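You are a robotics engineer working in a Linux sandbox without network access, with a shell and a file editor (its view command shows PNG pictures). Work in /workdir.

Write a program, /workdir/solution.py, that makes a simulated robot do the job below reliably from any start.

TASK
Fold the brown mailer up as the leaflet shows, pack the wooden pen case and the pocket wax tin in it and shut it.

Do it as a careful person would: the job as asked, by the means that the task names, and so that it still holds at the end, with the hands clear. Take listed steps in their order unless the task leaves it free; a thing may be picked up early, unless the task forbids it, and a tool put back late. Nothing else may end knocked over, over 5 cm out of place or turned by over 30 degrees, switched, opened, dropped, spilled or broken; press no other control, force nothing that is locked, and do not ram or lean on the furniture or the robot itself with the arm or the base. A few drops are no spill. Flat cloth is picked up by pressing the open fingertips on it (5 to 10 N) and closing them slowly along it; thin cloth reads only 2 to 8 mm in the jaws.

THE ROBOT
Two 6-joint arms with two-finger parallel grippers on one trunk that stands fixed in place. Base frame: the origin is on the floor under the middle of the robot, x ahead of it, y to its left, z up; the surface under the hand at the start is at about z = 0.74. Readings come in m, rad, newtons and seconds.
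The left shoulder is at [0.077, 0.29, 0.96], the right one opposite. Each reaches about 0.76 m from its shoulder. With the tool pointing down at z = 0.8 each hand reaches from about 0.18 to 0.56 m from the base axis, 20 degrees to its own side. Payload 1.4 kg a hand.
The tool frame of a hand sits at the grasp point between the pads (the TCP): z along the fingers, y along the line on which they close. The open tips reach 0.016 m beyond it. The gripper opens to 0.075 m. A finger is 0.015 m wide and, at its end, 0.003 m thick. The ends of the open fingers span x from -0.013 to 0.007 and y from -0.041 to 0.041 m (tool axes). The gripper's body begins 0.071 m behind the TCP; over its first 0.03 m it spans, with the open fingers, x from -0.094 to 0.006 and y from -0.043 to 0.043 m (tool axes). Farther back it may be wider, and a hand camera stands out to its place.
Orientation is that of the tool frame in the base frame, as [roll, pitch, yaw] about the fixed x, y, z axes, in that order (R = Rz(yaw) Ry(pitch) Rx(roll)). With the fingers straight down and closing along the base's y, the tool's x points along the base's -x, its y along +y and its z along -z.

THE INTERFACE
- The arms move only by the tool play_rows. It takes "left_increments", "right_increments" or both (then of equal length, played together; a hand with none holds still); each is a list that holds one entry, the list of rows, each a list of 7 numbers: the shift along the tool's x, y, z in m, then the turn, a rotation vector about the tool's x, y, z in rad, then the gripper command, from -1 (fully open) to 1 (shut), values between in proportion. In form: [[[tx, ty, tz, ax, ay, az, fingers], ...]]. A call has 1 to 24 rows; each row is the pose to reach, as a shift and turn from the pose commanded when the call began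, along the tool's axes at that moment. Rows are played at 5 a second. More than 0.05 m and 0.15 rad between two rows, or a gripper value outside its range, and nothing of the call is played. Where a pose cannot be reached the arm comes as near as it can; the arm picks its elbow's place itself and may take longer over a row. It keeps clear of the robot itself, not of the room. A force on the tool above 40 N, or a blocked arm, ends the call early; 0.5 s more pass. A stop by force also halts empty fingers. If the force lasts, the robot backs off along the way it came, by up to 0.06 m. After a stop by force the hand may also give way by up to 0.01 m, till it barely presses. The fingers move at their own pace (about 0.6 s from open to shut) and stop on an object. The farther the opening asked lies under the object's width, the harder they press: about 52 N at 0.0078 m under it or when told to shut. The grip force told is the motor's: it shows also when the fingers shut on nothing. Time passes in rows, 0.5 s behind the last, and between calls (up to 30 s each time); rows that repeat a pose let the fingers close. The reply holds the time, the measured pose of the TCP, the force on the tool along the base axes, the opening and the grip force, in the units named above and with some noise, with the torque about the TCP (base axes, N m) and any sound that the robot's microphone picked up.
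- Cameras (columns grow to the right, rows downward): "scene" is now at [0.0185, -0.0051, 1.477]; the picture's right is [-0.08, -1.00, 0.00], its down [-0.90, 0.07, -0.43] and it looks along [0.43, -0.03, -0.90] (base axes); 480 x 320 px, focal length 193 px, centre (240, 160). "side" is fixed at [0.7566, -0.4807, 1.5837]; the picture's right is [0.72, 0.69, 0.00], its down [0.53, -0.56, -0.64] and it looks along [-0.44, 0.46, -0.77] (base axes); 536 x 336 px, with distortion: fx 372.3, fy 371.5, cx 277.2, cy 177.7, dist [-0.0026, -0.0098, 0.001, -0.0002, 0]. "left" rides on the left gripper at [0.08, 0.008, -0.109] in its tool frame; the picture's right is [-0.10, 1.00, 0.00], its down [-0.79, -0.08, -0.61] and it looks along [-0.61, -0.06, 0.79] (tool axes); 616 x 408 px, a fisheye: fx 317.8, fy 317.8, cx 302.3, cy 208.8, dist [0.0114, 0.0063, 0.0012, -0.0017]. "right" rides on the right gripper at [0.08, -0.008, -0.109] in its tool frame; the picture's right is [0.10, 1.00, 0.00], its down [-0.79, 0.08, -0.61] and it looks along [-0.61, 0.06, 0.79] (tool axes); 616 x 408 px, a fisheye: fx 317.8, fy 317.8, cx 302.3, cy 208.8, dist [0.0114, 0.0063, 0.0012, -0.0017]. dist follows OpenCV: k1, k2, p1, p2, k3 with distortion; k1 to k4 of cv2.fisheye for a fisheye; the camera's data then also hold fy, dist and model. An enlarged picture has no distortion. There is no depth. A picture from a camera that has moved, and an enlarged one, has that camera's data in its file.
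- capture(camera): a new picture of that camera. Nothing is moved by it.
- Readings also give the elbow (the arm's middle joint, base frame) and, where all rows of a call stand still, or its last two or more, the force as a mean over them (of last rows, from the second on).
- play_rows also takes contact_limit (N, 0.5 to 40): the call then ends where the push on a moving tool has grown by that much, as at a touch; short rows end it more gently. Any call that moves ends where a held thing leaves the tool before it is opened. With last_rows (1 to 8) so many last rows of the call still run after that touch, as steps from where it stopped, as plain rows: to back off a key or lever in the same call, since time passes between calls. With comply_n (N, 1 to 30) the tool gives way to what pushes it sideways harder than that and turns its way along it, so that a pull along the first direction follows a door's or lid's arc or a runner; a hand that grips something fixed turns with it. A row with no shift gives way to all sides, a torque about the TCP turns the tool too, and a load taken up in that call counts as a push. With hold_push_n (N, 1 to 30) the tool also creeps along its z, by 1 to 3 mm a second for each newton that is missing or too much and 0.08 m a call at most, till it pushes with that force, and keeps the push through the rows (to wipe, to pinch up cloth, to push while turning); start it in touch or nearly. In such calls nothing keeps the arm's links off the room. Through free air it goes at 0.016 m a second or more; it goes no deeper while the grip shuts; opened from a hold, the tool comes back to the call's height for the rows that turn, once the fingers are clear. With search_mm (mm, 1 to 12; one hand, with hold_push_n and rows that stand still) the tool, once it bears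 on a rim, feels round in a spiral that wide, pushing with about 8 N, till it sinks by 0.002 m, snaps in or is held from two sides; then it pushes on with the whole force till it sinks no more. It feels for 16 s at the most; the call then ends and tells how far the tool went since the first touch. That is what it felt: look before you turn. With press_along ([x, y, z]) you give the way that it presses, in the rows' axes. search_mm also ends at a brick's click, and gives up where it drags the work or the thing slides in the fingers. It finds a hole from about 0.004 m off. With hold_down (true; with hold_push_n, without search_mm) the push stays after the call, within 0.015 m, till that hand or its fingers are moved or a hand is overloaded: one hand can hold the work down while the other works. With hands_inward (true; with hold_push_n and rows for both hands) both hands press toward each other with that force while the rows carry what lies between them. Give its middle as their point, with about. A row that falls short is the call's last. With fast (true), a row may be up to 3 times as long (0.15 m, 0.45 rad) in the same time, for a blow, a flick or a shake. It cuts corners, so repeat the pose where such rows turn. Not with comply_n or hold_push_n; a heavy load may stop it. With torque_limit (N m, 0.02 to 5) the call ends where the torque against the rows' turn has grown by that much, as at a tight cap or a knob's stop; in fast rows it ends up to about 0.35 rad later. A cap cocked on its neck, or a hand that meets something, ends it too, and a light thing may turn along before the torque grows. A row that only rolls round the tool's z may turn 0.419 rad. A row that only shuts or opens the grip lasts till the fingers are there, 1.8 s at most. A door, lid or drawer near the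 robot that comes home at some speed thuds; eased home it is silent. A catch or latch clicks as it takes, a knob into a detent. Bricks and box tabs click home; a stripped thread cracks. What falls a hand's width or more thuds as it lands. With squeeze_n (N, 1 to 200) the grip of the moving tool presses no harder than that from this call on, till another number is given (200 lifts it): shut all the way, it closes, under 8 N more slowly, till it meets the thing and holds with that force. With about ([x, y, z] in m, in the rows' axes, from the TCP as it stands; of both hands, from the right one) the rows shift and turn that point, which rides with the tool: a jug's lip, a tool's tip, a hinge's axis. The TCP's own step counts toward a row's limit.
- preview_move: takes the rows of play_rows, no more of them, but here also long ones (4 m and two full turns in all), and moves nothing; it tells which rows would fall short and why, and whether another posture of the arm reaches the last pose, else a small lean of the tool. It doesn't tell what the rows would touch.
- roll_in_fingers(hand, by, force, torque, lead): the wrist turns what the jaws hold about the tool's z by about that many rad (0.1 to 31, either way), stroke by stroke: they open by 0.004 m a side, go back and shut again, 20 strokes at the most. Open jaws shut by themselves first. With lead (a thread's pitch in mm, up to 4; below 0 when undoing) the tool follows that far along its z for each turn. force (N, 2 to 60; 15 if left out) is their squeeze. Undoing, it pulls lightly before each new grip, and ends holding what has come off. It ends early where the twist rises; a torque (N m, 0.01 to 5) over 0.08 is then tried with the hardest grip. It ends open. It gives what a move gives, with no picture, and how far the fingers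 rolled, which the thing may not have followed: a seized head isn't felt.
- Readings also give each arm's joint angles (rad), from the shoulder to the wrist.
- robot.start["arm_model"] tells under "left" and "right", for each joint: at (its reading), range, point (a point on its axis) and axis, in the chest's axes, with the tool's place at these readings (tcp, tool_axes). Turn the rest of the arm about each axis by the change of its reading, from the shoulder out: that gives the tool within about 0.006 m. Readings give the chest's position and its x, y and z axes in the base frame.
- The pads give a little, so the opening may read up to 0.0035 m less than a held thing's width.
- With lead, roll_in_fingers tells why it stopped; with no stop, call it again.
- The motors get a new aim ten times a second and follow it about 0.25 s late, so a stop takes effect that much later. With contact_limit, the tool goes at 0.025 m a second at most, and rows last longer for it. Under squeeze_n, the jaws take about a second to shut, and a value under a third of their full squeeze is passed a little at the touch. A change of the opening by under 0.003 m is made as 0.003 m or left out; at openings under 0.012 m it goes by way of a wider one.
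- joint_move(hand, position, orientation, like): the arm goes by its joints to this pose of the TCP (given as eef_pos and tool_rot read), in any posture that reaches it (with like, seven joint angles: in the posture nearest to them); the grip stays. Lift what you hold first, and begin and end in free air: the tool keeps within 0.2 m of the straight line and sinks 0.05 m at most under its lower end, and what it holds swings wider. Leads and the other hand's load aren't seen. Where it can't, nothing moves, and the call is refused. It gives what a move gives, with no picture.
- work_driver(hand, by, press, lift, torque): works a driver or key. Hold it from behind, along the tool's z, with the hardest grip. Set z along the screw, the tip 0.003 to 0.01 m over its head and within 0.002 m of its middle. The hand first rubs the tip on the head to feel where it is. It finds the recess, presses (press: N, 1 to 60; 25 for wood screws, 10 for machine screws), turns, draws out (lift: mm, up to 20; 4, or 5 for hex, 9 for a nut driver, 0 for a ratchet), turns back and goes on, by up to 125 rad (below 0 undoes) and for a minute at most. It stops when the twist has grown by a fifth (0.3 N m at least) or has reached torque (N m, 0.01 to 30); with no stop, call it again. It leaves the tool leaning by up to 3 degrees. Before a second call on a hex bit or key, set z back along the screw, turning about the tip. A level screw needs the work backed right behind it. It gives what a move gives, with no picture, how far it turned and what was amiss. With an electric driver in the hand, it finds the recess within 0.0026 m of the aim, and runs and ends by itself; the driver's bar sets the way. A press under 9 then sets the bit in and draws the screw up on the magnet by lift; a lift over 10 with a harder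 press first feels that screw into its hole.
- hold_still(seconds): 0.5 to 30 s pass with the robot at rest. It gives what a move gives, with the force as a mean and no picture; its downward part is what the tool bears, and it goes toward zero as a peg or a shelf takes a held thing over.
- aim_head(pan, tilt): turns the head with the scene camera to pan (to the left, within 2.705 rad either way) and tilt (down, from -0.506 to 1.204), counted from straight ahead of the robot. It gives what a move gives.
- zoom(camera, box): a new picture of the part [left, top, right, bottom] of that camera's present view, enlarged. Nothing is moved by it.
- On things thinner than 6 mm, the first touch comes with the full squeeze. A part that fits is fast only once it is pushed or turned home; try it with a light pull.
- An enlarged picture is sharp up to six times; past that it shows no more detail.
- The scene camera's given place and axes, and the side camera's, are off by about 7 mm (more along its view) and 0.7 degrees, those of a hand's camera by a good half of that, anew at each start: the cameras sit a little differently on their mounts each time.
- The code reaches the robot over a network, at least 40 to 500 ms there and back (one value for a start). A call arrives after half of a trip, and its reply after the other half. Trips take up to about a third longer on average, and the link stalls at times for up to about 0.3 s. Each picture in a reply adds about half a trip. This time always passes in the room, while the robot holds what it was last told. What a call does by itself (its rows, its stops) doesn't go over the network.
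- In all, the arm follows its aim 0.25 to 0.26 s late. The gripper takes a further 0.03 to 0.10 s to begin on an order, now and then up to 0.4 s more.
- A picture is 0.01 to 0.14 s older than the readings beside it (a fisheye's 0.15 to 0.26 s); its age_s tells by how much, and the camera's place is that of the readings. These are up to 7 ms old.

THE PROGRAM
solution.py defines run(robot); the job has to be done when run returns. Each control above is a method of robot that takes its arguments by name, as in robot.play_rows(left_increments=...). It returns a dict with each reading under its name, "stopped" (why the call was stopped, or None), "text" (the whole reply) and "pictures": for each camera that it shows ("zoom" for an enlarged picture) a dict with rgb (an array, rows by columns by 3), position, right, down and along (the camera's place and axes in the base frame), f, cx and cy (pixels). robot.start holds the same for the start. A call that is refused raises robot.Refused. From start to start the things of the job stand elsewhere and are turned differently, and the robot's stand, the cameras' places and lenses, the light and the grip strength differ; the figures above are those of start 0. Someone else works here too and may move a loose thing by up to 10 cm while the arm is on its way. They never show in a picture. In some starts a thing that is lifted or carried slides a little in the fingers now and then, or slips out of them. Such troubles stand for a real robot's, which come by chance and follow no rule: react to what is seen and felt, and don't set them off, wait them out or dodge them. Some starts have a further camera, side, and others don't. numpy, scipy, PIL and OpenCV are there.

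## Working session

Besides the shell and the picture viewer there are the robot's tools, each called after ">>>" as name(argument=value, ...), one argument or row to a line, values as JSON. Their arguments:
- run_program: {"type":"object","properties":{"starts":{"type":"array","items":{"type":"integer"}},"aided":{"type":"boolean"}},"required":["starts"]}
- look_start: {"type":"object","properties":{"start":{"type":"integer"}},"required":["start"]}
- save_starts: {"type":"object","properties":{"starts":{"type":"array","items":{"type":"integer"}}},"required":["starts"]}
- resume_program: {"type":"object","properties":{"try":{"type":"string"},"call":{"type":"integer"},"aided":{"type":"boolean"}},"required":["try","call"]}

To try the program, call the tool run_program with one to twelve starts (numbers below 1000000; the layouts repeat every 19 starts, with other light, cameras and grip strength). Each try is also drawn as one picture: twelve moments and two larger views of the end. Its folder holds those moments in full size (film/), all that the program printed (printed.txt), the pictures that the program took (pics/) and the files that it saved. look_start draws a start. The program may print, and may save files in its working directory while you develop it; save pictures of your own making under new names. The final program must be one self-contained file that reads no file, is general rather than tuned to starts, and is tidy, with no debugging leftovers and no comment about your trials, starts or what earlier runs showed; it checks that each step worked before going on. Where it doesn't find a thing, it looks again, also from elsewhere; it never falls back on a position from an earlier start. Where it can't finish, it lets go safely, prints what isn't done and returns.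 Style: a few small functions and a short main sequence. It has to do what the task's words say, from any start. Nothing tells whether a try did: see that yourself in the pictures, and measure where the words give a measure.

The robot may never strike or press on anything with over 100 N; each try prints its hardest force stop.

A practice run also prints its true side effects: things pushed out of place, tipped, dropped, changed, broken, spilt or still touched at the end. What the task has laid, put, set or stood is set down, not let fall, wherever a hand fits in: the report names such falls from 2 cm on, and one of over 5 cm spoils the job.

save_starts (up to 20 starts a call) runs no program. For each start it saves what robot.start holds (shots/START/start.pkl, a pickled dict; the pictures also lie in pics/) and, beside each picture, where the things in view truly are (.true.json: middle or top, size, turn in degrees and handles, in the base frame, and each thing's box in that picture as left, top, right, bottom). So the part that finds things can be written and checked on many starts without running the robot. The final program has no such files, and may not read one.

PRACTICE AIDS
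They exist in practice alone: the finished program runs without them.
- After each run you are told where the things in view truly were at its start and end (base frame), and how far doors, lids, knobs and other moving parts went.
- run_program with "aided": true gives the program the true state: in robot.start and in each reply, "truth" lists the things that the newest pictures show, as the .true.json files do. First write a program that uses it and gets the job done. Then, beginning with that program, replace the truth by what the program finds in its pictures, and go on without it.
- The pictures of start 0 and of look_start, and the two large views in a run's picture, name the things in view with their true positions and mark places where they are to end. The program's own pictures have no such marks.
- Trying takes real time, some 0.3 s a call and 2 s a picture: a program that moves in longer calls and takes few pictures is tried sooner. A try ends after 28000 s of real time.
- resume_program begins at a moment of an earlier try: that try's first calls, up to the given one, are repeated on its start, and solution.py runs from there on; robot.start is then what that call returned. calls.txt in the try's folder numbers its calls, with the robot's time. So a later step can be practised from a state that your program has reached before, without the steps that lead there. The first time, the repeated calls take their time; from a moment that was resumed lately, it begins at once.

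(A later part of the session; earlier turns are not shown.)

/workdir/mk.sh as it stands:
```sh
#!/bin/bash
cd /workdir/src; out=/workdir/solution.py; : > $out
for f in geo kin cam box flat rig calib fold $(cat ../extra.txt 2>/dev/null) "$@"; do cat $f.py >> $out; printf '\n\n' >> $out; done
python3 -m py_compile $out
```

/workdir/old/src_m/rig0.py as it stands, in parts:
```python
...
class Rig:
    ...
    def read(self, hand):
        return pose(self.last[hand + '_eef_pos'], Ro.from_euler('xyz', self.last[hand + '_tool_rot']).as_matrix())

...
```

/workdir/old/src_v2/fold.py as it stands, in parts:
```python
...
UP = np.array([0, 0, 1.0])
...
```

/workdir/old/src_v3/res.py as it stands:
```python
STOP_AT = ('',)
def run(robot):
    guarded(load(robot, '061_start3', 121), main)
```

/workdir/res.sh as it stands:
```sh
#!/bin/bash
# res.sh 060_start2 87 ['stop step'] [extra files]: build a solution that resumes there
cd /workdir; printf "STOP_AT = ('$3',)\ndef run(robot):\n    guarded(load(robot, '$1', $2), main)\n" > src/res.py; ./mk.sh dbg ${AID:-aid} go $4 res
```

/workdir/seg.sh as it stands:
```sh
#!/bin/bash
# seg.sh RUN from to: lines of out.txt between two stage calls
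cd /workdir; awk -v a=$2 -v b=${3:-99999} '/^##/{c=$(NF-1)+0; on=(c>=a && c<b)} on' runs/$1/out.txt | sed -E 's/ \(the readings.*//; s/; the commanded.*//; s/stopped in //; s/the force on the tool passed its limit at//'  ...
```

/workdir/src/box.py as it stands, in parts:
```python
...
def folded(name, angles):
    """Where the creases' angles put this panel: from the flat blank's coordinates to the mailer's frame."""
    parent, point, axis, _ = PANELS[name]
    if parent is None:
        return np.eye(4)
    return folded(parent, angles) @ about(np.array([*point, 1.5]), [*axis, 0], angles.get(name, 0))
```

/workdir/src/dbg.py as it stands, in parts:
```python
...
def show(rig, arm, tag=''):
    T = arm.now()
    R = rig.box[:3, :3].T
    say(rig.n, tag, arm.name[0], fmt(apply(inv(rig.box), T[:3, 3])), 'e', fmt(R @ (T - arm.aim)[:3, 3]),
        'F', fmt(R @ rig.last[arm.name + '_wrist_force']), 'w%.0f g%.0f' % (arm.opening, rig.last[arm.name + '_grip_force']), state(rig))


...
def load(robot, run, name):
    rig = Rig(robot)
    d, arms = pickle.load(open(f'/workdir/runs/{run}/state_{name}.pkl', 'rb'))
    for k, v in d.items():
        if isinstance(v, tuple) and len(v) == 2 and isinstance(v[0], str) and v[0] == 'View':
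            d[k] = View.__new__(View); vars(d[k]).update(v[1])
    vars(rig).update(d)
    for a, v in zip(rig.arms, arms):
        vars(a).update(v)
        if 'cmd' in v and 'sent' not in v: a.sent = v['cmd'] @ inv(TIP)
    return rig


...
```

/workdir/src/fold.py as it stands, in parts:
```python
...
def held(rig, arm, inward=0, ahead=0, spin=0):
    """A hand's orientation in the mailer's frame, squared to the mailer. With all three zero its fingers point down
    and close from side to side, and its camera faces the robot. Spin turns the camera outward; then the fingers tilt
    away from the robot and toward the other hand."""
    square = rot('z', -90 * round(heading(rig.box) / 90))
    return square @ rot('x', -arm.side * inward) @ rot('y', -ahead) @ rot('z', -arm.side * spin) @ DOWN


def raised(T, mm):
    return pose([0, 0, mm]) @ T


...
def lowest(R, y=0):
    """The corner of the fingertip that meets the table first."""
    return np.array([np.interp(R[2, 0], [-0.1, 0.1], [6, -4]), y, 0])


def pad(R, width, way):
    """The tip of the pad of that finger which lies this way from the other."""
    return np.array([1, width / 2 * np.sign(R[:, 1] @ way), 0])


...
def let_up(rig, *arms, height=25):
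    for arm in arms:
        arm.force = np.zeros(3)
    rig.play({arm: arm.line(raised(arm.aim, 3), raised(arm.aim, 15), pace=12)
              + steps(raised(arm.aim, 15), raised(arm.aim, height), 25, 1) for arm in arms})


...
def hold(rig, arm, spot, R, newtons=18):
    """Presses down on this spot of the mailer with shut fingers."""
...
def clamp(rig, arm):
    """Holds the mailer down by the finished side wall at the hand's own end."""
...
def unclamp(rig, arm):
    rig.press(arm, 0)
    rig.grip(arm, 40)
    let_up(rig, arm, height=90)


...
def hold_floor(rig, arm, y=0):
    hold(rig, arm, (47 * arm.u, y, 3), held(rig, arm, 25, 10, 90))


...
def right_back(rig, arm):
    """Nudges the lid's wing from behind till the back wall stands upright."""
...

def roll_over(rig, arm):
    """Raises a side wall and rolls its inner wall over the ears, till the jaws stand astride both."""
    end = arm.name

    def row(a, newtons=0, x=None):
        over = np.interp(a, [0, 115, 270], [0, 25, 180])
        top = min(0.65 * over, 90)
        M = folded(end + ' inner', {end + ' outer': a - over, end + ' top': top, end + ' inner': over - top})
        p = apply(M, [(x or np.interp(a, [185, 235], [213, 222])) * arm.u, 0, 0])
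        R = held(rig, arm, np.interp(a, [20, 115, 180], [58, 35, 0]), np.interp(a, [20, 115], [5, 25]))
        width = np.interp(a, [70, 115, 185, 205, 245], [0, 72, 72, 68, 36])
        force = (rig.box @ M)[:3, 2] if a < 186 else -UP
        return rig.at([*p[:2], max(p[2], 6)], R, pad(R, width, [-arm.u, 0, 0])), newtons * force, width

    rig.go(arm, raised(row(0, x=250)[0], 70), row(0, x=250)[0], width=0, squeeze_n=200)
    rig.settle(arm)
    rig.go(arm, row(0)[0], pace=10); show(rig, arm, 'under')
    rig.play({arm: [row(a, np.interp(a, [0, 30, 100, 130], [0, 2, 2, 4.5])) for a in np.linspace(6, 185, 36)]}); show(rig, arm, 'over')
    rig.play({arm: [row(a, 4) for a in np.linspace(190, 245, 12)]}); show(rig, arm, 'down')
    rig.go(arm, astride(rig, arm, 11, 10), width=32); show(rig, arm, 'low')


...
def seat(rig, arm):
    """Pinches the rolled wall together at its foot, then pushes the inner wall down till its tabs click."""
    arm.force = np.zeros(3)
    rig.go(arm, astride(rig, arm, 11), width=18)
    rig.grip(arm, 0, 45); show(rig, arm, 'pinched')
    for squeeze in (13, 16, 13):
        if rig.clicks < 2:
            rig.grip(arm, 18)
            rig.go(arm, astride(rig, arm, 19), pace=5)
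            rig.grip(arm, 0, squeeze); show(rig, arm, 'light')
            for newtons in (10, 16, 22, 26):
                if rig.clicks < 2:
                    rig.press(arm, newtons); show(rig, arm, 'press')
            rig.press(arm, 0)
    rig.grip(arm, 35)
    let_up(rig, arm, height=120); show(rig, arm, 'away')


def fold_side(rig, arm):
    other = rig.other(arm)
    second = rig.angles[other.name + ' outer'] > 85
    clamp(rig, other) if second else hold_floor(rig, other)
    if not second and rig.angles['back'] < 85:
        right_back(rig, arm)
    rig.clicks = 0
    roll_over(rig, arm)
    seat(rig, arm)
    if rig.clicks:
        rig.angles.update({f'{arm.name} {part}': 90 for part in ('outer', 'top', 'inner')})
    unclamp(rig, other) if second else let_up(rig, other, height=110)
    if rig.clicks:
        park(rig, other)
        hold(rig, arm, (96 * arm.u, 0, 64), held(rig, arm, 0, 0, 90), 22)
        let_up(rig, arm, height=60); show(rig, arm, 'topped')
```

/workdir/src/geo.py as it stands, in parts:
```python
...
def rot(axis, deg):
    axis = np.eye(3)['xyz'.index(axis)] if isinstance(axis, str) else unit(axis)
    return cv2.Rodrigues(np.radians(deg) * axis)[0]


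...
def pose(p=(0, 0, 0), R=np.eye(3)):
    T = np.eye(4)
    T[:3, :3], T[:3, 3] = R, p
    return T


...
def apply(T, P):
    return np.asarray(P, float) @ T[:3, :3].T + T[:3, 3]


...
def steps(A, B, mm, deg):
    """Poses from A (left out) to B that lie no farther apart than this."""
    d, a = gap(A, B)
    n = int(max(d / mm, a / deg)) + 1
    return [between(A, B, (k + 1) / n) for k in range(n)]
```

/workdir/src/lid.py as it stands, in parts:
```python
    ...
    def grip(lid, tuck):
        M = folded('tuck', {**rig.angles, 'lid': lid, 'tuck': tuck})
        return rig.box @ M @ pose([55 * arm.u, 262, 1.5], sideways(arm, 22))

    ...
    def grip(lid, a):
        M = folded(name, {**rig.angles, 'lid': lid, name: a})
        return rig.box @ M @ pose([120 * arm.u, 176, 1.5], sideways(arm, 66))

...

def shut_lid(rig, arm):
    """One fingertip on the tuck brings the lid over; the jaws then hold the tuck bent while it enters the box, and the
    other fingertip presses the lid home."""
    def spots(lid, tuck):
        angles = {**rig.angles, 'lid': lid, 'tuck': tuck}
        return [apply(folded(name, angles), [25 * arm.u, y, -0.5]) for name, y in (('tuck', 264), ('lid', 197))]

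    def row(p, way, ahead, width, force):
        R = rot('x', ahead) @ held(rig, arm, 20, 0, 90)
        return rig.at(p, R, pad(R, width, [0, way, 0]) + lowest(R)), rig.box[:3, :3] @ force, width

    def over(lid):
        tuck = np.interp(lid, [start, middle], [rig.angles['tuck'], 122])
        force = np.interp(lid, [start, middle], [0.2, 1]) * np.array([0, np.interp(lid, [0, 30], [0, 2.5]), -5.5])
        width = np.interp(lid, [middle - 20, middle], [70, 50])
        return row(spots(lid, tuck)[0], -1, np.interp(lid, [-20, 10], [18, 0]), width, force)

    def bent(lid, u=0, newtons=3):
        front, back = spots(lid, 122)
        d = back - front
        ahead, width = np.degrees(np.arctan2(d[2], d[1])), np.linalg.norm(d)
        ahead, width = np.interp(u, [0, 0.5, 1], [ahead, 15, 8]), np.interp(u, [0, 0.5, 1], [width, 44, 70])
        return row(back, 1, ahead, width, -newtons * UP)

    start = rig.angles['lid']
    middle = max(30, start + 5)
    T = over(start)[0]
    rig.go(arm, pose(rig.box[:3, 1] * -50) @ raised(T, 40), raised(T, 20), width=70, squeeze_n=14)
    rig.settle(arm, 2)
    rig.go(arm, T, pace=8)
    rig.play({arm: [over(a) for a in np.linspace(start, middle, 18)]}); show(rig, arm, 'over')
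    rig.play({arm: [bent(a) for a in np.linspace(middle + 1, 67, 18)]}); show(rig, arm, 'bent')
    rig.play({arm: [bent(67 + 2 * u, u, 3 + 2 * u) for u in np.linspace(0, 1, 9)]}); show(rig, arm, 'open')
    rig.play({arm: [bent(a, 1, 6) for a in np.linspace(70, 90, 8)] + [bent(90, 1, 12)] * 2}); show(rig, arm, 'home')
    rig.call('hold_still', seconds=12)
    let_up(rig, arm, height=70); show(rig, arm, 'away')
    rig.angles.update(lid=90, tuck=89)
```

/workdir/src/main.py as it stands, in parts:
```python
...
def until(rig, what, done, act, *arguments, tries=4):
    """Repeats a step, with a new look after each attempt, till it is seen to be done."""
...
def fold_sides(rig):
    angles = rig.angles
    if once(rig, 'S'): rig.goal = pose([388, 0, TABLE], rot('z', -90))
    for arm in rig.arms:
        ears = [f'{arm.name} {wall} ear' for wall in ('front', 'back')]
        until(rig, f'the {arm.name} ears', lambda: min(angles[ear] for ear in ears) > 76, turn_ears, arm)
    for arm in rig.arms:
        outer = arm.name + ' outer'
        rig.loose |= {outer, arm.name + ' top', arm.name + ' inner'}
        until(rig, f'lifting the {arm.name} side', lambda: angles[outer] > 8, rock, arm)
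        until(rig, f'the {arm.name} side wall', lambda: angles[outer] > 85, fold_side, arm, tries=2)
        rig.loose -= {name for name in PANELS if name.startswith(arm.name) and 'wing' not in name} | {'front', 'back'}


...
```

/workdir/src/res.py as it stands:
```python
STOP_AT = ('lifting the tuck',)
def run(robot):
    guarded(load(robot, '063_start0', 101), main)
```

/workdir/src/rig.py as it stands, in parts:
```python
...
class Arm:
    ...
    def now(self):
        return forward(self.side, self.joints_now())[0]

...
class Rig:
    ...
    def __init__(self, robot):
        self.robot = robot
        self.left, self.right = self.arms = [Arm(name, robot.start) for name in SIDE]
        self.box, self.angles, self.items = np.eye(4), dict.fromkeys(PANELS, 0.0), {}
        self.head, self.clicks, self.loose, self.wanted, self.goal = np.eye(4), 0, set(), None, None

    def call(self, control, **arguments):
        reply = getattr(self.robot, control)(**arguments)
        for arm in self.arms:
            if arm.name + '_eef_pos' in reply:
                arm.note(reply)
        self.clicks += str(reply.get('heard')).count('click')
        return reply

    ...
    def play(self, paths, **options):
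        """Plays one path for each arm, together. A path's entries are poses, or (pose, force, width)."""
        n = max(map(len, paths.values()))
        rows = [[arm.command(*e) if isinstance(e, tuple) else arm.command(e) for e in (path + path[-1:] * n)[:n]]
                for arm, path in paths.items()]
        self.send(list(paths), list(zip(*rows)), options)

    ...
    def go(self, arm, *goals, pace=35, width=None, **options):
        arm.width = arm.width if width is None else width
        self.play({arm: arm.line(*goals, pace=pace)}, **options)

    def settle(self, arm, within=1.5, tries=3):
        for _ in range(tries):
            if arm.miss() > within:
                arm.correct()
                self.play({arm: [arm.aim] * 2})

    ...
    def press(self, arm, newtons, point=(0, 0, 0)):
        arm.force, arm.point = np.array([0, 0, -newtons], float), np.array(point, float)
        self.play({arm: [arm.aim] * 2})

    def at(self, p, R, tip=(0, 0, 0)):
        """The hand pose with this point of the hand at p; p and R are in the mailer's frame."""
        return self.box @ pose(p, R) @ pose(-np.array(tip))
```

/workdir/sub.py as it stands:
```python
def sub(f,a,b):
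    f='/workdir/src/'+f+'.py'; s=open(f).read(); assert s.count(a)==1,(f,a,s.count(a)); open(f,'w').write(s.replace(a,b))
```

```bash
cd /workdir && sed -n 138,146p runs/069_start2/out.txt | cut -c1-600; ls runs/069_start2 | head -40; sed -n 340,346p runs/069_start2/calls.txt | cut -c1-400; ./seg.sh 069_start5 347 420; ./seg.sh 069_start12 297 400; ./seg.sh 069_start9 300 420
```

```text
340 over l -83,-3,57 e 4,-4,-7 F 1,0,4 w72 g1 li=14 lbe=90 lfe=90 lt=86 lo=90 box-0,+1,-0
341 down l -86,-2,10 e 2,-3,-5 F 1,0,3 w36 g0 li=62 lt=92 box-0,+1,-0
342 low l -86,-3,7 e 1,-3,-4 F 0,1,4 w31 g1 li=66 box-0,+1,-0
343 KEYS {'stops so far': '1, the hardest at 40 N'}
343 STOPPED stopped in row 1 (right hand): the force on the tool passed its limit at 40 N (the readings are from after the stop); the commanded pose is now the measured one
TROUBLE stopped in row 1 (right hand): the force on the tool passed its limit at 40 N (the readings are from after the stop); the commanded pose is now the measured one
350 LOOK li=55 lbe=87 lfe=85 lt=52 lo=51 box+0,+0,-0
## the left side wall call 350 t=689
357 hold r 43,-3,4 e 2,-3,0 F 2,-2,25 w0 g27  box+0,+0,-0
calls.txt
film
film.png
log.pkl
out.txt
pics
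printed.txt
solution.py
state_102.pkl
state_117.pkl
state_133.pkl
state_149.pkl
state_164.pkl
state_179.pkl
state_205.pkl
state_233.pkl
state_243.pkl
state_254.pkl
state_280.pkl
state_306.pkl
state_320.pkl
state_350.pkl
state_42.pkl
state_67.pkl
state_86.pkl
state_end.pkl
340 672.4 s play_rows
341 676.0 s play_rows
342 677.4 s play_rows
343 678.4 s play_rows
344 679.3 s play_rows
345 682.0 s play_rows
346 683.6 s joint_move
## the left side wall call 347 t=652
353 hold r 42,-4,2 e 0,-4,-2 F 2,-2,25 w0 g39  box+0,+0,+0
358 upright l -126,66,128 e -1,1,0 F -1,-1,2 w0 g42 back=92 lw=7 lid=-8 box+0,+0,+0
364 under l -212,-2,4 e 1,-3,-2 F -4,4,-4 w0 g42 back=84 lw~1 box+0,+0,+0
366 over l -83,-3,57 e 3,-4,-7 F 0,-2,4 w70 g0 li=14 lt=89 lo=90 lbe=90 lfe=90 box+0,+0,+0
367 down l -87,-2,11 e 1,-2,-5 F 1,0,4 w34 g2 li=62 lt=94 box+0,+0,+0
368 low l -86,-3,7 e 1,-3,-4 F -1,0,6 w32 g1 li=64 box+0,+0,+0
369 STOPPED row 1 (right hand):  40 N
376 LOOK li=104 lt=71 box+1,+1,+0
## lifting the right side call 376 t=709
380 tipped r 72,-58,65 e 10,0,-1 F -1,3,5 w2 g56 ro=34 li=59 lo=56 front=90 lbe=87 box+36,-0,+0 tilt34
386 rocked r 30,-55,159 e 0,2,1 F 0,0,-2 w40 g0 ro=13 lt~52 lo~51 front=85 back=82 lfe=87 box+1,+3,+1
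390 LOOK  box+1,+3,+1
## the right side wall call 390 t=735
396 hold l -42,0,4 e -1,0,0 F -2,-3,25 w0 g43  box+0,+0,+0
401 upright r 126,66,128 e 1,2,0 F 2,3,2 w0 g42 rw=3 back=92 box+0,+0,+0
407 under r 212,0,4 e -1,-1,-2 F 3,4,-4 w0 g43 rw~2 back=84 box+0,+0,+0
409 over r 85,-2,57 e -2,-3,-7 F -1,0,3 w72 g1 rt=91 ri=12 ro=87 box+0,+0,+0
410 down r 86,0,10 e -2,-1,-5 F -1,1,5 w36 g1 rt=98 ri=56 ro=90 rfe=90 back=86 box+0,+0,+0
411 low r 87,-2,6 e 0,-2,-5 F 0,0,5 w33 g0 ri=61 box+0,+0,+0
412 STOPPED row 1 (right hand): the held thing left the tool
415 pinched r 98,1,8 e 1,1,-3 F -4,4,0 w9 g41 rt=75 ri=106 back=84 box-1,+0,+0
418 light r 99,-1,18 e 1,-1,-1 F 0,0,-1 w9 g11 rt=78 ri=102 box-1,+1,+0
419 press r 98,-3,15 e 1,-3,-4 F -1,1,11 w9 g10  box-1,+1,+0
420 !! heard: click, click
420 press r 97,-4,12 e 0,-4,-7 F 0,0,16 w10 g12 rt=80 ri=100 front=87 back=87 box-1,+1,+0
423 away r 100,5,143 e 3,5,4 F 0,0,-3 w35 g0  box-1,+1,+0
430 KEYS {'the right forearm leant on something, up to 5 N': ''}
431 KEYS {'the right forearm leant on something, up to 7 N': ''}
431 hold r 84,-13,21 e -11,-13,-42 F -1,0,3 w0 g39 lid=-11 tuck=102 box+0,+3,+1 tilt14
432 topped r 93,5,125 e -2,5,2 F 1,0,-2 w0 g39 tuck=52 box+3,-2,+2
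436 LOOK  box+3,-2,+2
438 LOOK  box+0,+0,+0
pen case 422,-435,740 in box 427,9,0 87
## the left side wall call 297 t=583
305 hold r 45,2,4 e 4,2,-1 F 2,-2,24 w0 g36  box+0,+0,+0
310 upright l -125,65,129 e 0,-1,2 F 0,-6,-1 w0 g39 back=92 lw=6 lid=-8 box+0,+0,+0
316 under l -212,-1,4 e 1,-2,-2 F -4,4,-4 w0 g39 back=82 lw~2 lid=-10 box+0,+0,+0
318 over l -81,-3,58 e 5,-3,-6 F 1,0,4 w72 g1 lfe=90 li=33 lo=90 lt=68 lbe=90 box+0,+0,+0
319 down l -87,-3,9 e 1,-4,-7 F 1,-1,3 w34 g1 li=73 lt=82 box+0,+0,+0
320 low l -87,-4,5 e 0,-4,-6 F -2,0,5 w30 g1 li=76 lo=89 lt=84 box+0,+0,+0
321 STOPPED row 1 (left hand): the held thing left the tool
324 pinched l -97,1,11 e 0,1,0 F 2,3,0 w9 g37 li=110 lt=70 box+0,+0,+0
327 light l -97,0,19 e 0,0,0 F 0,1,0 w9 g9  box+0,+0,+0
328 press l -98,-2,16 e -1,-2,-3 F 0,0,14 w9 g10 li=106 lt=74 box+0,+0,+0
329 press l -99,-3,8 e -2,-3,-11 F 1,-1,14 w10 g11 li=104 lt=76 box+0,+0,+0
330 press l -101,-6,2 e -3,-6,-17 F 2,2,20 w10 g10  box+0,+0,+0
331 press l -102,-6,2 e -4,-6,-17 F 0,1,22 w9 g9  box+0,+0,+0
333 !! left hand out of reach, approached as far as the arm can: row 1 (row 1: the arm can't take that pose from this posture; short by 0.0 m and 0.07
TROUBLE a pose was out of reach
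340 LOOK rfe=81 lt=74 box+25,-21,+0
## moving call 340 t=660
343 gripped r 29,-54,34 e -1,3,-1 F 1,-1,3 w2 g32 front=89 lid=-11 box+0,+3,+1
345 carried r 6,-44,36 e 1,0,1 F 2,0,3 w2 g32  box-22,+16,+0 tilt1
351 LOOK  box+3,+3,-1
## lifting the right side call 351 t=683
355 tipped r 70,-57,67 e 7,1,1 F -1,2,6 w2 g52 rfe=85 ro=34 box+36,+1,-1 tilt34
361 rocked r 32,-52,159 e 2,6,1 F 0,0,-2 w40 g0 ro=14 box+3,+3,+0
365 LOOK  box+3,+3,+0
## the right side wall call 365 t=710
371 clamp l -98,-19,34 e -1,1,-1 F 0,0,9 w9 g31 li=106 box+0,+0,+0
376 under r 212,-1,5 e -1,-2,-1 F 4,4,-3 w0 g40  box+0,+0,+0
378 over r 82,-2,57 e -4,-3,-7 F 1,-1,3 w72 g1 rfe=90 ro=90 rt=84 ri=17 rbe=90 box+0,+1,+0
379 down r 86,-2,11 e -2,-3,-4 F -2,0,4 w36 g1 rt=92 ri=62 back=84 box+0,+1,+0
380 low r 86,-3,6 e -2,-3,-5 F -1,0,4 w33 g0 ro=89 ri=65 box+0,+1,+0
381 STOPPED row 1 (right hand): the held thing left the tool
384 pinched r 97,0,10 e 0,0,-1 F -2,3,0 w9 g38 rt=72 ri=108 lo=90 box-1,+1,+0 tilt1
387 light r 98,-1,19 e 1,-1,0 F 0,-1,-1 w9 g9 rt=76 ri=104 box-1,+1,+0
388 !! heard: click, click
388 press r 98,-3,16 e 1,-3,-3 F -2,-1,12 w9 g10 rt=80 ri=100 box-1,+1,+0
391 away r 101,5,145 e 3,5,6 F 0,0,-2 w35 g0 back~87 box-1,+2,+1
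402 hold r 93,0,62 e -2,0,-1 F 0,0,23 w0 g38 rt=90 ri=90 box-1,+2,+1
403 topped r 96,1,128 e 1,1,5 F 0,2,-1 w0 g38  box-1,+2,+1
407 LOOK  box-1,+2,+1
409 LOOK  box+0,+0,+0
pen case 419,-435,740 in box 429,22,0 90
## lifting the left side call 310 t=698
314 tipped l -70,-56,66 e -8,1,0 F 1,1,5 w2 g55 front=90 lo=35 box-36,+1,-0 tilt35
320 rocked l -30,-51,159 e 0,7,1 F 0,0,-1 w40 g0 front=86 lo=14 box-2,+3,-1
324 LOOK  box-2,+3,-1
## the left side wall call 324 t=729
331 hold r 42,-1,3 e 0,-1,-1 F 2,-1,23 w0 g38  box+0,+0,-0
336 upright l -125,71,131 e 0,3,3 F -2,7,0 w0 g42 back=92 lw=3 lid=-10 box+0,+0,-0
341 under l -211,-1,4 e 2,-2,-2 F -3,5,-3 w0 g42 back=83 lw~2 box+0,+0,-0
343 over l -81,-3,58 e 5,-4,-6 F 0,-1,4 w70 g0 li=15 lfe=90 lt=85 lo=90 lbe=90 box+0,+0,-0
344 down l -86,-1,10 e 2,-2,-5 F 2,0,4 w36 g1 li=57 lt=96 back=85 box+0,+0,-0
345 low l -87,-3,6 e 0,-3,-5 F -1,1,5 w30 g0 li=64 box+0,+0,-0
347 pinched l -97,-1,7 e 0,-1,-4 F 4,5,0 w8 g41 li=110 lt=70 box+0,+0,-0
350 light l -97,-1,20 e 0,-1,1 F 1,1,0 w9 g21  box+0,+0,-0
351 press l -98,-2,19 e -1,-2,0 F 1,0,16 w9 g21  box+0,+0,-0
352 press l -98,-3,17 e -1,-3,-2 F 0,-2,21 w9 g22 li=101 lt=79 box+0,+0,-0
353 !! heard: click, click
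353 press l -100,-6,13 e -2,-6,-6 F 0,-2,25 w9 g22 li=99 lt=81 back=87 box+0,+0,-0
356 away l -100,7,144 e -3,7,5 F 1,-1,-1 w35 g0 front=88 box+0,+0,-0
365 hold l -92,-2,62 e 3,-2,-1 F 1,0,25 w0 g42 li=88 lt=93 lid=-12 box+0,+0,-0
366 topped l -93,4,127 e 2,4,4 F 0,0,-2 w0 g42  box+0,+0,-0
370 LOOK  box+0,+0,-0
## lifting the right side call 370 t=833
374 tipped r 72,-57,65 e 10,0,-1 F -1,2,4 w2 g55 front=90 ro=34 box+38,+2,-1 tilt34
380 rocked r 32,-52,160 e 2,5,2 F 0,-1,-2 w40 g0 ro=14 box+1,+3,-0
384 LOOK  box+1,+3,-0
## the right side wall call 384 t=864
391 clamp l -97,-20,33 e 0,0,-2 F -1,0,9 w9 g36  box-1,-0,-0
396 under r 212,0,6 e -1,-1,-1 F 3,3,-4 w0 g42  box-1,+1,-0
398 over r 85,-4,54 e -2,-5,-9 F 2,-2,3 w70 g0 rfe=89 ro=85 rt=94 ri=14 box-0,+1,-0
399 down r 85,-2,11 e -3,-3,-5 F -2,-1,4 w36 g2 ro=89 rt=98 ri=55 box-0,+1,-0
400 low r 87,-4,5 e 0,-4,-6 F 1,1,4 w32 g0 ri=62 box-1,+1,-0
401 STOPPED row 1 (right hand): the held thing left the tool
404 pinched r 97,-1,8 e 0,-1,-3 F -4,4,0 w8 g42 rt=72 ri=108 box-1,+1,-0
407 light r 98,0,20 e 0,0,1 F 0,-2,1 w9 g34 rt=79 ri=102 box-1,+1,-0
408 press r 97,-2,18 e 0,-2,-1 F -1,0,17 w9 g34  box-1,+1,-0
409 press r 98,-2,17 e 1,-2,-2 F -1,-1,21 w9 g34  box-1,+1,-0
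410 press r 100,-4,15 e 2,-4,-4 F -1,-2,27 w9 g34 rt=80 box-1,+1,-0
411 !! heard: click, click
411 press r 101,-7,11 e 3,-7,-8 F 1,-2,29 w9 g34 ri=100 box-1,+1,-0
414 away r 99,8,143 e 2,8,4 F 0,0,-3 w35 g0  box-1,+1,+1
425 hold r 92,-1,61 e -3,-1,-2 F 1,1,24 w0 g42 rt=95 lt=91 ri=86 back=89 box+1,+4,+1
426 topped r 94,3,125 e -1,3,2 F 1,1,-2 w0 g42  box+1,+3,-0
430 LOOK  box+1,+3,-0
432 LOOK  box+0,+0,-0
pen case 421,-435,740 in box 432,31,0 91
```

```bash
cd /workdir && ./seg.sh 069_start9 520 640 | cut -c1-120; echo; ./seg.sh 069_start12 540 | tail -12 | cut -c1-120;  ./seg.sh 069_start5 639 660 | cut -c1-120; ./seg.sh 069_start5 467 493 | cut -c1-120
```

```text
## the left wing call 541 t=1179
549 hold r 43,-22,3 e 1,0,-2 F 1,-1,24 w0 g43  box+0,+0,-0
552 pinched l -117,71,117 e 3,-9,1 F -3,0,5 w2 g33 lw=10 box+0,+3,-1
553 KEYS {'the right forearm leant on something, up to 5 N': ''}
553 turned l -84,46,126 e 0,1,0 F -4,-2,-1 w2 g33 front=88 lw=100 lid=-15 box-1,+2,-1
556 open l -106,49,124 e 0,0,0 F 0,-2,3 w40 g0 back=91 lw=57 box-1,+2,-1
559 before l -123,83,112 e 0,1,-1 F -3,7,-3 w62 g0 lid~-18 box-1,+2,-1
560 swept l -55,69,115 e -2,0,2 F -2,-5,3 w26 g1 lw=154 box-1,+2,-1
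561 pinched l -53,67,115 e -1,-2,2 F -3,-7,3 w8 g35 lw=172 lid=-11 box-1,+2,-1
563 out l -102,69,119 e -1,2,2 F 3,-7,2 w62 g0 lw=101 box-1,+2,-1
569 LOOK lid~-20 box-1,+2,-1
## the right wing call 569 t=1258
577 hold l -42,-24,4 e -1,-2,-1 F -1,-2,25 w0 g22  box+0,+0,-0
580 pinched r 117,70,118 e -3,-8,1 F 3,1,5 w2 g34 back=89 rw=12 box-0,+3,+2
581 KEYS {'the left forearm leant on something, up to 7 N': ''}
581 turned r 85,43,126 e 1,0,0 F 4,-2,0 w2 g33 lid=-15 rw=100 box+2,+1,+1
584 open r 106,47,124 e 0,1,-1 F 1,1,3 w40 g0 back=91 rw=57 box+2,+1,-0
586 before r 124,80,111 e 0,0,-2 F 3,5,-2 w62 g0  box+2,+1,-0
587 swept r 54,68,114 e 2,1,0 F 1,-6,2 w16 g1 rw=164 box+2,+1,-0
588 pinched r 54,67,114 e 1,0,0 F 2,-7,2 w8 g20 lid=-11 rw=172 box+2,+1,+1
590 out r 102,69,117 e 1,3,1 F 0,0,2 w62 g0 rw=102 box+2,+1,+1
596 LOOK lid~-20 box+2,+1,+1
## shutting the lid call 596 t=1337
599 over r 21,16,133 e 2,7,1 F -3,4,6 w54 g14 lid=12 tuck=116 box-0,+2,-0
600 bent r 18,-26,90 e -1,4,5 F 2,-1,7 w53 g13 lid=51 box-2,-3,-0
601 open r 10,-18,104 e -8,32,14 F 2,-3,7 w71 g7 lid=39 tuck=88 box-9,+4,-2
602 home r 9,-14,84 e -10,42,22 F 3,1,17 w72 g9 lid=44 tuck=104 box-9,+4,-2
604 STOPPED row 7 (right hand): the held thing left the tool
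606 away r 21,-48,133 e 3,8,1 F 1,0,-3 w70 g1 lid=26 tuck=71 box-1,-32,-1
610 LOOK  box+3,-33,-2
## moving call 610 t=1383
613 gripped l -27,-56,33 e 3,1,-2 F 0,0,2 w0 g28 lid=24 box-0,+37,-2
TROUBLE the front wall is not in the jaws
618 LOOK  box-0,+37,-2
## moving call 618 t=1402
621 gripped r 28,-62,32 e -2,-4,-3 F -1,-1,2 w0 g42 lid=38 tuck=97 box+2,+29,+3
TROUBLE the front wall is not in the jaws
626 LOOK lid~26 tuck~71 box+2,+29,+3
## moving call 626 t=1420
629 gripped r 27,-54,35 e -3,3,0 F 0,-2,2 w0 g28 front=90 box-1,+38,+1
TROUBLE the front wall is not in the jaws
634 LOOK  box-1,+38,+1
## moving call 634 t=1438
637 gripped r 23,-59,35 e -7,-2,0 F 2,-2,3 w0 g38  box-2,+35,+1
TROUBLE the front wall is not in the jaws
642 LOOK  box-2,+35,+1

581 LOOK  box+4,+5,+0
## shutting the lid call 581 t=1115
587 STOPPED row 18 (right hand): the held thing left the tool
589 over r 23,9,133 e 5,0,0 F -3,2,6 w49 g3 lid=23 tuck=116 box+1,+3,+0
590 bent r 22,-32,80 e 3,-3,-6 F 0,-1,4 w36 g3 lid=71 tuck=114 box+1,+4,+0
591 open r 19,-44,84 e 1,5,-6 F 3,-3,2 w70 g1 tuck=103 box+0,+4,-1
592 home r 18,-53,57 e 0,3,-5 F 1,0,14 w70 g0 lid=91 tuck=88 box+0,+3,-1
594 away r 18,-51,135 e -1,5,2 F 0,0,-2 w70 g0  box+0,+3,-1
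598 LOOK  box+0,+3,-1
DONE
rfe=90 ro=90 rt=89 front~89 ri=91 rbe=90 back~91 lfe=90 li=106 lo=90 rw=100 lt=73 lbe=90 lw=100 lid~91 tuck~88 box+0,+0,
STATE end call 598
## shutting the lid call 639 t=1194
643 over r 25,9,130 e 7,-5,-6 F -4,5,4 w50 g1 back=91 lid=38 tuck=93 box+2,+20,+4
644 STOPPED row 7 (right hand): the held thing left the tool
646 bent r 24,-33,79 e 5,-7,-10 F 1,1,4 w34 g0 lid=77 tuck=67 box+2,+22,+4
647 open r 19,-44,87 e 0,2,-6 F 4,-3,1 w70 g1 lid=72 tuck=54 box+2,+16,+3
648 home r 17,-53,64 e -2,0,-1 F 2,-1,14 w70 g0 front=90 lid=86 tuck=38 box+3,+15,+2
650 away r 20,-49,137 e 2,5,2 F 2,0,-2 w70 g0 front=91 lid=54 tuck=44 box+3,+15,+2
654 LOOK lo=42 box+3,+15,+2
## moving call 654 t=1238
657 gripped r 26,-50,66 e -4,7,31 F 0,-4,14 w0 g43 lid=87 tuck=34 box-1,+3,+0
TROUBLE the front wall is not in the jaws
662 LOOK lid~64 tuck~44 box+0,+4,+1
## making room for the tin call 467 t=866
474 pushed r 4,19,10 e -1,0,-1 F -1,0,2 w0 g43  box-6,+30,-8
480 LOOK  box-6,+30,-8
pen case 438,-6,743 in box 5,11,3 -178
## moving call 480 t=888
483 gripped l -30,-55,33 e 0,3,-2 F -1,-2,2 w2 g29 front=89 box-0,+1,-1
485 carried l -23,-98,34 e -2,1,-1 F 5,5,-1 w2 g28  box+2,-39,+5
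492 LOOK  box-2,-2,-1
pen case 398,-3,743 in box 5,12,3 -178
## making room for the tin call 492 t=911
500 pushed r 5,18,12 e 0,-1,1 F 1,-1,2 w0 g43  box-9,+27,-11
506 LOOK  box-9,+27,-11
pen case 428,3,743 in box 5,16,3 -177
```

```bash
cd /workdir && cp -r src old/src_v4 && python3 - <<'EOF'
from sub import sub
s=open('src/fold.py').read()
i=s.index('def roll_over(rig, arm):')
s=s[:i]+'''def rolled(rig, arm, a, newtons=0, x=None):
    """A row in which the inner fingertip has rolled a side wall through this angle in all."""
    end, over = arm.name, np.interp(a, [0, 115, 270], [0, 25, 180])
    top = min(0.9 * over, 90)
    M = folded(end + ' inner', {end + ' outer': a - over, end + ' top': top, end + ' inner': over - top})
    p = apply(M, [(x or np.interp(a, [190, 235], [194, 222])) * arm.u, 0, 0])
    R = held(rig, arm, np.interp(a, [20, 115, 180], [58, 35, 0]), np.interp(a, [20, 115], [5, 25]))
    width = np.interp(a, [70, 115, 185, 215, 245], [0, 60, 56, 54, 36])
    force = (rig.box @ M)[:3, 2] if a < 186 else -UP
    return rig.at([*p[:2], max(p[2], 6)], R, pad(R, width, [-arm.u, 0, 0])), newtons * force, width


def roll_flat_side(rig, arm):
    """The fingers slide under a side, raise it and fold its inner wall over the ears."""
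    start = rolled(rig, arm, 0, x=250)[0]
    rig.go(arm, raised(start, 70), start, width=0, squeeze_n=200)
    rig.settle(arm)
    rig.go(arm, rolled(rig, arm, 3)[0], pace=12); show(rig, arm, 'under')
    rig.play({arm: [rolled(rig, arm, a, np.interp(a, [0, 30, 100, 135], [0, 2, 2, 6.5])) for a in np.linspace(8, 190, 36)]})


def roll_curled_side(rig, arm):
    """Raises a side that has sprung back out: the jaws reach round its curl, and the lower one pushes."""
    name = arm.name + ' outer'

    def row(a, newtons=0):
        R = held(rig, arm, np.interp(a, [50, 92], [58, 35]), np.interp(a, [50, 92], [5, 20]))
        M = folded(name, {name: a})
        p = apply(M, [146 * arm.u, 0, -1])
        return rig.at([*p[:2], max(p[2], 7)], R, pad(R, 72, [arm.u, 0, 0])), newtons * (rig.box @ M)[:3, 2], 72

    first = max(rig.angles[name] - 12, 0)
    start = pose(rig.box[:3, 0] * 45 * arm.u) @ row(first)[0]
    rig.go(arm, raised(start, 70), start, width=72, squeeze_n=200)
    rig.settle(arm)
    rig.go(arm, row(first)[0], pace=12); show(rig, arm, 'round')
    rig.play({arm: [row(a, np.interp(a, [first, 90], [0, 4])) for a in np.linspace(first, 92, 14)]}); show(rig, arm, 'raised')
    end, force, width = rolled(rig, arm, 205, 4)
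    rig.play({arm: [(T, force, width) for T in steps(arm.aim, end, 6, 4)]})


def astride(rig, arm, z, inward=0):
    return rig.at([(97.3 - inward) * arm.u, 0, z], held(rig, arm, 0, 25))


def seat(rig, arm):
    """Pinches the rolled wall together at its foot, then pushes the inner wall down till its tabs click."""
    arm.force, rig.clicks = np.zeros(3), 0
    rig.go(arm, astride(rig, arm, 9), width=18)
    rig.grip(arm, 0, 45); show(rig, arm, 'pinched')
    for squeeze in (14, 18):
        if rig.clicks < 2:
            rig.grip(arm, 18)
            rig.go(arm, astride(rig, arm, 20), pace=5)
            rig.grip(arm, 0, squeeze); show(rig, arm, 'light')
            for newtons in (10, 16, 22, 26):
                if rig.clicks < 2:
                    rig.press(arm, newtons); show(rig, arm, 'press')
            rig.press(arm, 8)
            rig.press(arm, 0)
    rig.grip(arm, 18)
    rig.grip(arm, 35)
    let_up(rig, arm, height=120); show(rig, arm, 'away')


def fold_side(rig, arm):
    other, angles = rig.other(arm), rig.angles
    second = other.name in rig.latched
    clamp(rig, other) if second else hold_floor(rig, other)
    if not second and angles['back'] < 85:
        right_back(rig, arm)
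    curled = angles[arm.name + ' top'] + angles[arm.name + ' inner'] > 60
    roll_curled_side(rig, arm) if curled else roll_flat_side(rig, arm); show(rig, arm, 'over')
    angles.update({arm.name + ' outer': 90, arm.name + ' top': 80, arm.name + ' inner': 100})
    rig.play({arm: [rolled(rig, arm, a, np.interp(a, [195, 235], [6, 4])) for a in np.linspace(205 if curled else 194, 245, 14)]}); show(rig, arm, 'down')
    rig.go(arm, astride(rig, arm, 11, 10), width=32); show(rig, arm, 'low')
    unclamp(rig, other) if second else let_up(rig, other, height=110); show(rig, arm, 'free')
    seat(rig, arm)


def press_side(rig, arm):
    """Presses a side wall's top down flat; tabs that haven't clicked yet do so now."""
    hold(rig, arm, (96 * arm.u, -4, 64), held(rig, arm, 0, 8, 90), 22)
    if rig.clicks < 2:
        rig.press(arm, 28, arm.point)
    let_up(rig, arm, height=60); show(rig, arm, 'topped')
    if rig.clicks >= 2:
        rig.latched.add(arm.name)


def finish_side(rig, arm):
    """Does what a side wall needs next."""
    outer = rig.angles[arm.name + ' outer']
    (rock if outer < 8 else fold_side if outer < 80 or rig.pressed else press_side)(rig, arm)
    rig.pressed = outer >= 80 and not rig.pressed and arm.name not in rig.latched
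'''
s=s.replace('''    (rock if outer < 8 else fold_side if outer < 80 or rig.pressed else press_side)(rig, arm)
    rig.pressed = outer >= 80 and not rig.pressed and arm.name not in rig.latched
''','''    (rock if outer < 8 else fold_side if outer < 80 else press_side)(rig, arm)
''').replace('''    if rig.clicks >= 2:
        rig.latched.add(arm.name)
''','''    if rig.clicks < 2:
        rig.go(arm, astride(rig, arm, 110), astride(rig, arm, 70), width=35)
        rig.settle(arm, 2)
        rig.go(arm, astride(rig, arm, 12), pace=15)
        seat(rig, arm)
    else:
        rig.latched.add(arm.name)
''').replace('''    arm.force, rig.clicks = np.zeros(3), 0
''','''    arm.force = np.zeros(3)
''').replace('''    curled = angles''','''    rig.clicks = 0
    curled = angles''')
open('src/fold.py','w').write(s)
sub('main','''        until(rig, f'lifting the {arm.name} side', lambda: angles[outer] > 8, rock, arm)
        until(rig, f'the {arm.name} side wall', lambda: angles[outer] > 85, fold_side, arm, tries=2)
''','''        until(rig, f'the {arm.name} side wall', lambda: arm.name in rig.latched and angles[outer] > 80, finish_side, arm, tries=9)
''')
sub('rig',"self.head, self.clicks, self.loose, self.wanted, self.goal = np.eye(4), 0, set(), None, None","self.head, self.clicks, self.wanted, self.goal = np.eye(4), 0, None, None\n        self.loose, self.latched = set(), set()")
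s=open('src/lid.py').read()
i=s.index('def shut_lid(rig, arm):')
s=s[:i]+'''def shut_lid(rig, arm):
    """One fingertip folds the tuck down and the other goes behind the lid. The jaws ride on that ridge, keeping the
    tuck bent, till it has entered the box; then the hind fingertip presses the lid home."""
    def spot(name, y, lid, tuck=114):
        return apply(folded(name, {**rig.angles, 'lid': lid, 'tuck': tuck}), [25 * arm.u, y, -0.5])

    def row(p, way, ahead, width, forward, down):
        R = rot('x', ahead) @ held(rig, arm, 20, 0, 90)
        return rig.at(p, R, pad(R, width, [0, way, 0]) + lowest(R)), rig.box[:3, :3] @ [0, -forward, -down], width

    def onto(u):
        lid, tuck = np.interp(u, [0, 1], [start, middle]), np.interp(u, [0, 0.8], [rig.angles['tuck'], 114])
        return row(spot('tuck', 261, lid, tuck), -1, np.interp(lid, [-20, 0], [15, 0]), np.interp(u, [0.65, 1], [70, 37]), 0, 1 + 5 * u)

    def riding(lid):
        ahead = np.interp(lid, [25, 70], [0, 32])
        return row(spot('tuck', 261, lid), -1, ahead, 37, np.interp(lid, [0, 20, 70], [0.8, 1.2, 0.8]), np.interp(lid, [5, 50], [6, 3.5]))

    def pressing(lid, u, down):
        return row(spot('lid', 199, lid), 1, np.interp(u, [0, 0.5, 1], [32, 15, 8]), np.interp(u, [0, 0.5, 1], [37, 44, 70]), 0.8, down)

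    start = rig.angles['lid']
    middle = max(5, start + 12)
    T = onto(0)[0]
    rig.go(arm, pose(rig.box[:3, 1] * -50) @ raised(T, 40), raised(T, 20), width=70, squeeze_n=25)
    rig.settle(arm, 2)
    rig.go(arm, T, pace=8)
    rig.play({arm: [onto(u) for u in np.linspace(0, 0.65, 9)]}); show(rig, arm, 'onto')
    rig.play({arm: [onto(u) for u in np.linspace(0.7, 1, 7)]}); show(rig, arm, 'astride')
    rig.play({arm: [riding(a) for a in np.linspace(middle, max(middle, 45), 14)]}); show(rig, arm, 'riding')
    rig.settle(arm, 5, 2)
    rig.play({arm: [riding(a) for a in np.linspace(max(middle, 47), 69, 10)]}); show(rig, arm, 'bent')
    rig.settle(arm, 4, 2); show(rig, arm, 'bent')
    rig.play({arm: [pressing(69 + 2 * u, u, 3.5 + 1.5 * u) for u in np.linspace(0, 1, 9)]}); show(rig, arm, 'open')
    rig.play({arm: [pressing(a, 1, 6) for a in np.linspace(72, 90, 8)] + [pressing(90, 1, 12)] * 2}); show(rig, arm, 'home')
    rig.call('hold_still', seconds=12)
    let_up(rig, arm, height=70); show(rig, arm, 'away')
    rig.angles.update(lid=90, tuck=89)
'''
open('src/lid.py','w').write(s)
EOF
sed -i 's/    vars(rig).update(d)/    vars(rig).update(d)\n    rig.latched |= {e for e in SIDE if f"the {e} side wall" in getattr(rig, "finished", ())}/' src/dbg.py
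./res.sh 069_start9 596 && echo ok
```

```text
ok
```

>>> resume_program(
  try="runs/069_start9",
  call=596,
  aided=true,
)

```text
start 9: the program ran to its end; ended at 1393 s after 24 calls; force stops 1, the hardest at 40 N; side effects: none; picture: runs/070_start9/film.png
truly, at the start (base frame, m): brown mailer middle [0.466, 0.034, 0.741], turned -60.0 degrees; wooden pen case middle [0.515, -0.293, 0.749], turned 63.0 degrees; brown mailer inside top [0.47, 0.036, 0.743], turned -60.0 degrees; pocket wax tin middle [0.484, 0.287, 0.749], turned -41.0 degrees; brown mailer front wall middle [0.39, -0.01, 0.741], turned to 0.0 degrees (shut 90.0, open 0.0); brown mailer right front ear middle [0.452, -0.116, 0.741], turned to -0.0 degrees (shut 90.0, open 0.0); brown mailer left front ear middle [0.33, 0.097, 0.741], turned to -0.0 degrees (shut 90.0, open 0.0); brown mailer right outer wall middle [0.532, -0.08, 0.741], turned to -0.0 degrees (shut 90.0, open 0.0); brown mailer right wall top middle [0.549, -0.11, 0.741], turned to 0.0 degrees (shut 90.0, open 0.0); brown mailer right inner wall middle [0.565, -0.139, 0.741], turned to 0.0 degrees (shut 90.0, open 0.0); brown mailer left outer wall middle [0.401, 0.148, 0.741], turned to -0.0 degrees (shut 90.0, open 0.0); brown mailer left wall top middle [0.384, 0.177, 0.741], turned to 0.0 degrees (shut 90.0, open 0.0); brown mailer back wall middle [0.543, 0.078, 0.741], turned to -0.0 degrees (shut 90.0, open 0.0); brown mailer right back ear middle [0.603, -0.03, 0.741], turned to 0.0 degrees (shut 90.0, open 0.0); brown mailer left inner wall middle [0.367, 0.206, 0.741], turned to 0.0 degrees (shut 90.0, open 0.0); brown mailer left back ear middle [0.48, 0.183, 0.741], turned to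 0.0 degrees (shut 90.0, open 0.0)
truly, at the end (base frame, m): brown mailer middle [0.395, -0.001, 0.741], turned -91.0 degrees; wooden pen case middle [0.43, -0.003, 0.752], turned 90.0 degrees; brown mailer inside top [0.399, -0.001, 0.743], turned -91.0 degrees; pocket wax tin middle [0.373, 0.0, 0.752], turned -90.0 degrees; brown mailer right wall top middle [0.393, -0.099, 0.802], turned to 92.7 degrees (shut 90.0, open 0.0); brown mailer right front ear middle [0.361, -0.098, 0.771], turned to 89.5 degrees (shut 90.0, open 0.0); brown mailer left wall top middle [0.396, 0.097, 0.802], turned to 90.7 degrees (shut 90.0, open 0.0); brown mailer right outer wall middle [0.393, -0.102, 0.772], turned to 89.6 degrees (shut 90.0, open 0.0); brown mailer left front ear middle [0.363, 0.097, 0.771], turned to 89.5 degrees (shut 90.0, open 0.0); brown mailer right inner wall middle [0.393, -0.095, 0.772], turned to 86.7 degrees (shut 90.0, open 0.0); brown mailer left outer wall middle [0.396, 0.1, 0.772], turned to 89.5 degrees (shut 90.0, open 0.0); brown mailer right lid wing middle [0.394, -0.086, 0.778], turned to 101.3 degrees (shut 90.0, open 0.0); brown mailer right back ear middle [0.425, -0.099, 0.77], turned to 89.5 degrees (shut 90.0, open 0.0); brown mailer left inner wall middle [0.396, 0.093, 0.772], turned to 88.6 degrees (shut 90.0, open 0.0); brown mailer left lid wing middle [0.396, 0.084, 0.778], turned to 101.1 degrees (shut 90.0, open 0.0); brown mailer left back ear middle [0.427, 0.096, 0.77], turned to 89.5 degrees (shut 90.0, open 0.0)
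truly, parts that move: brown mailer front wall turns from 90 (shut) to 0 (open) degrees: 0 at the start, 0 to 145.2 on the way, 89.2 at the end; brown mailer right front ear turns from 90 (shut) to 0 (open) degrees: -0 at the start, -24.1 to 145.7 on the way, 89.5 at the end; brown mailer left front ear turns from 90 (shut) to 0 (open) degrees: -0 at the start, -24.1 to 149.1 on the way, 89.5 at the end; brown mailer right outer wall turns from 90 (shut) to 0 (open) degrees: -0 at the start, -0 to 90.4 on the way, 89.6 at the end; brown mailer right wall top turns from 90 (shut) to 0 (open) degrees: 0 at the start, 0 to 98.1 on the way, 92.7 at the end; brown mailer right inner wall turns from 90 (shut) to 0 (open) degrees: 0 at the start, 0 to 108.2 on the way, 86.7 at the end; brown mailer left outer wall turns from 90 (shut) to 0 (open) degrees: -0 at the start, -0 to 90.4 on the way, 89.5 at the end; brown mailer left wall top turns from 90 (shut) to 0 (open) degrees: 0 at the start, -0.4 to 97 on the way, 90.7 at the end
```

```bash
cd /workdir && d=$(ls -d runs/* | sort -V | tail -1); echo $d; cut -c1-140 $d/out.txt
```

```text
runs/070_start9
598 LOOK  box+0,+0,-0
pen case 436,-9,743 in box 3,36,3 180
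600 LOOK  box+0,+0,-0
tin 379,-4,743 in box -1,-21,3 1
602 LOOK  box+0,+0,-0
pen case 436,-9,743 in box 3,36,3 180
604 LOOK  box+0,+0,-0
tin 379,-4,743 in box -1,-21,3 1
## shutting the lid call 604 t=1337
607 onto r 18,67,172 e -1,-1,-1 F 4,-7,1 w70 g0 lid=-2 tuck=106 box+0,+0,-0
608 astride r 17,26,155 e -1,-12,-8 F -4,6,6 w37 g1 lid=15 tuck=116 box+0,+0,-0
609 riding r 16,-21,120 e -3,-4,0 F -3,3,3 w37 g3 lid=45 tuck=109 box+0,+0,-0
611 bent r 16,-35,80 e -3,-3,-3 F 0,1,3 w37 g1 front=90 lid=73 tuck=102 box-1,+4,-0
612 bent r 17,-34,81 e -2,-2,-2 F -1,0,-1 w36 g1  box-1,+4,-0
613 open r 19,-53,80 e 1,0,-8 F 3,-3,2 w70 g1 lid=75 box+0,+1,-1
614 home r 18,-59,57 e -1,-1,-5 F 2,0,14 w70 g1 lid=91 tuck=88 box+0,+1,-1
616 away r 17,-52,136 e -1,6,4 F 0,0,-2 w70 g0  box+0,+1,-1
620 LOOK  box+0,+1,-1
DONE
front~89 rfe=90 li=89 lfe=90 ro=90 rt=93 lt=91 ri=87 lo=90 lbe=90 back~91 rbe=90 lw=101 lid~91 tuck~88 rw=101 box+0,+0,-0
STATE end call 620
```

```bash
cd /workdir && python3 - <<'EOF'
from sub import sub
sub('lid',"-1, ahead, 37, np.interp(lid, [0, 20, 70]","-1, ahead, np.interp(lid, [25, 52], [37, 31]), np.interp(lid, [0, 20, 70]")
sub('lid',"np.interp(u, [0, 0.5, 1], [37, 44, 70])","np.interp(u, [0, 0.5, 1], [31, 44, 70])")
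sub('lid',"    rig.play({arm: [riding(a) for a in np.linspace(max(middle, 47), 69, 10)]}); show(rig, arm, 'bent')\n","    rig.play({arm: [riding(a) for a in np.linspace(max(middle, 47), 57, 5)]}); show(rig, arm, 'bent')\n    rig.play({arm: [riding(a) for a in np.linspace(59, 69, 5)]}); show(rig, arm, 'bent')\n")
EOF
./res.sh 069_start9 596 && echo ok
```

```text
ok
```

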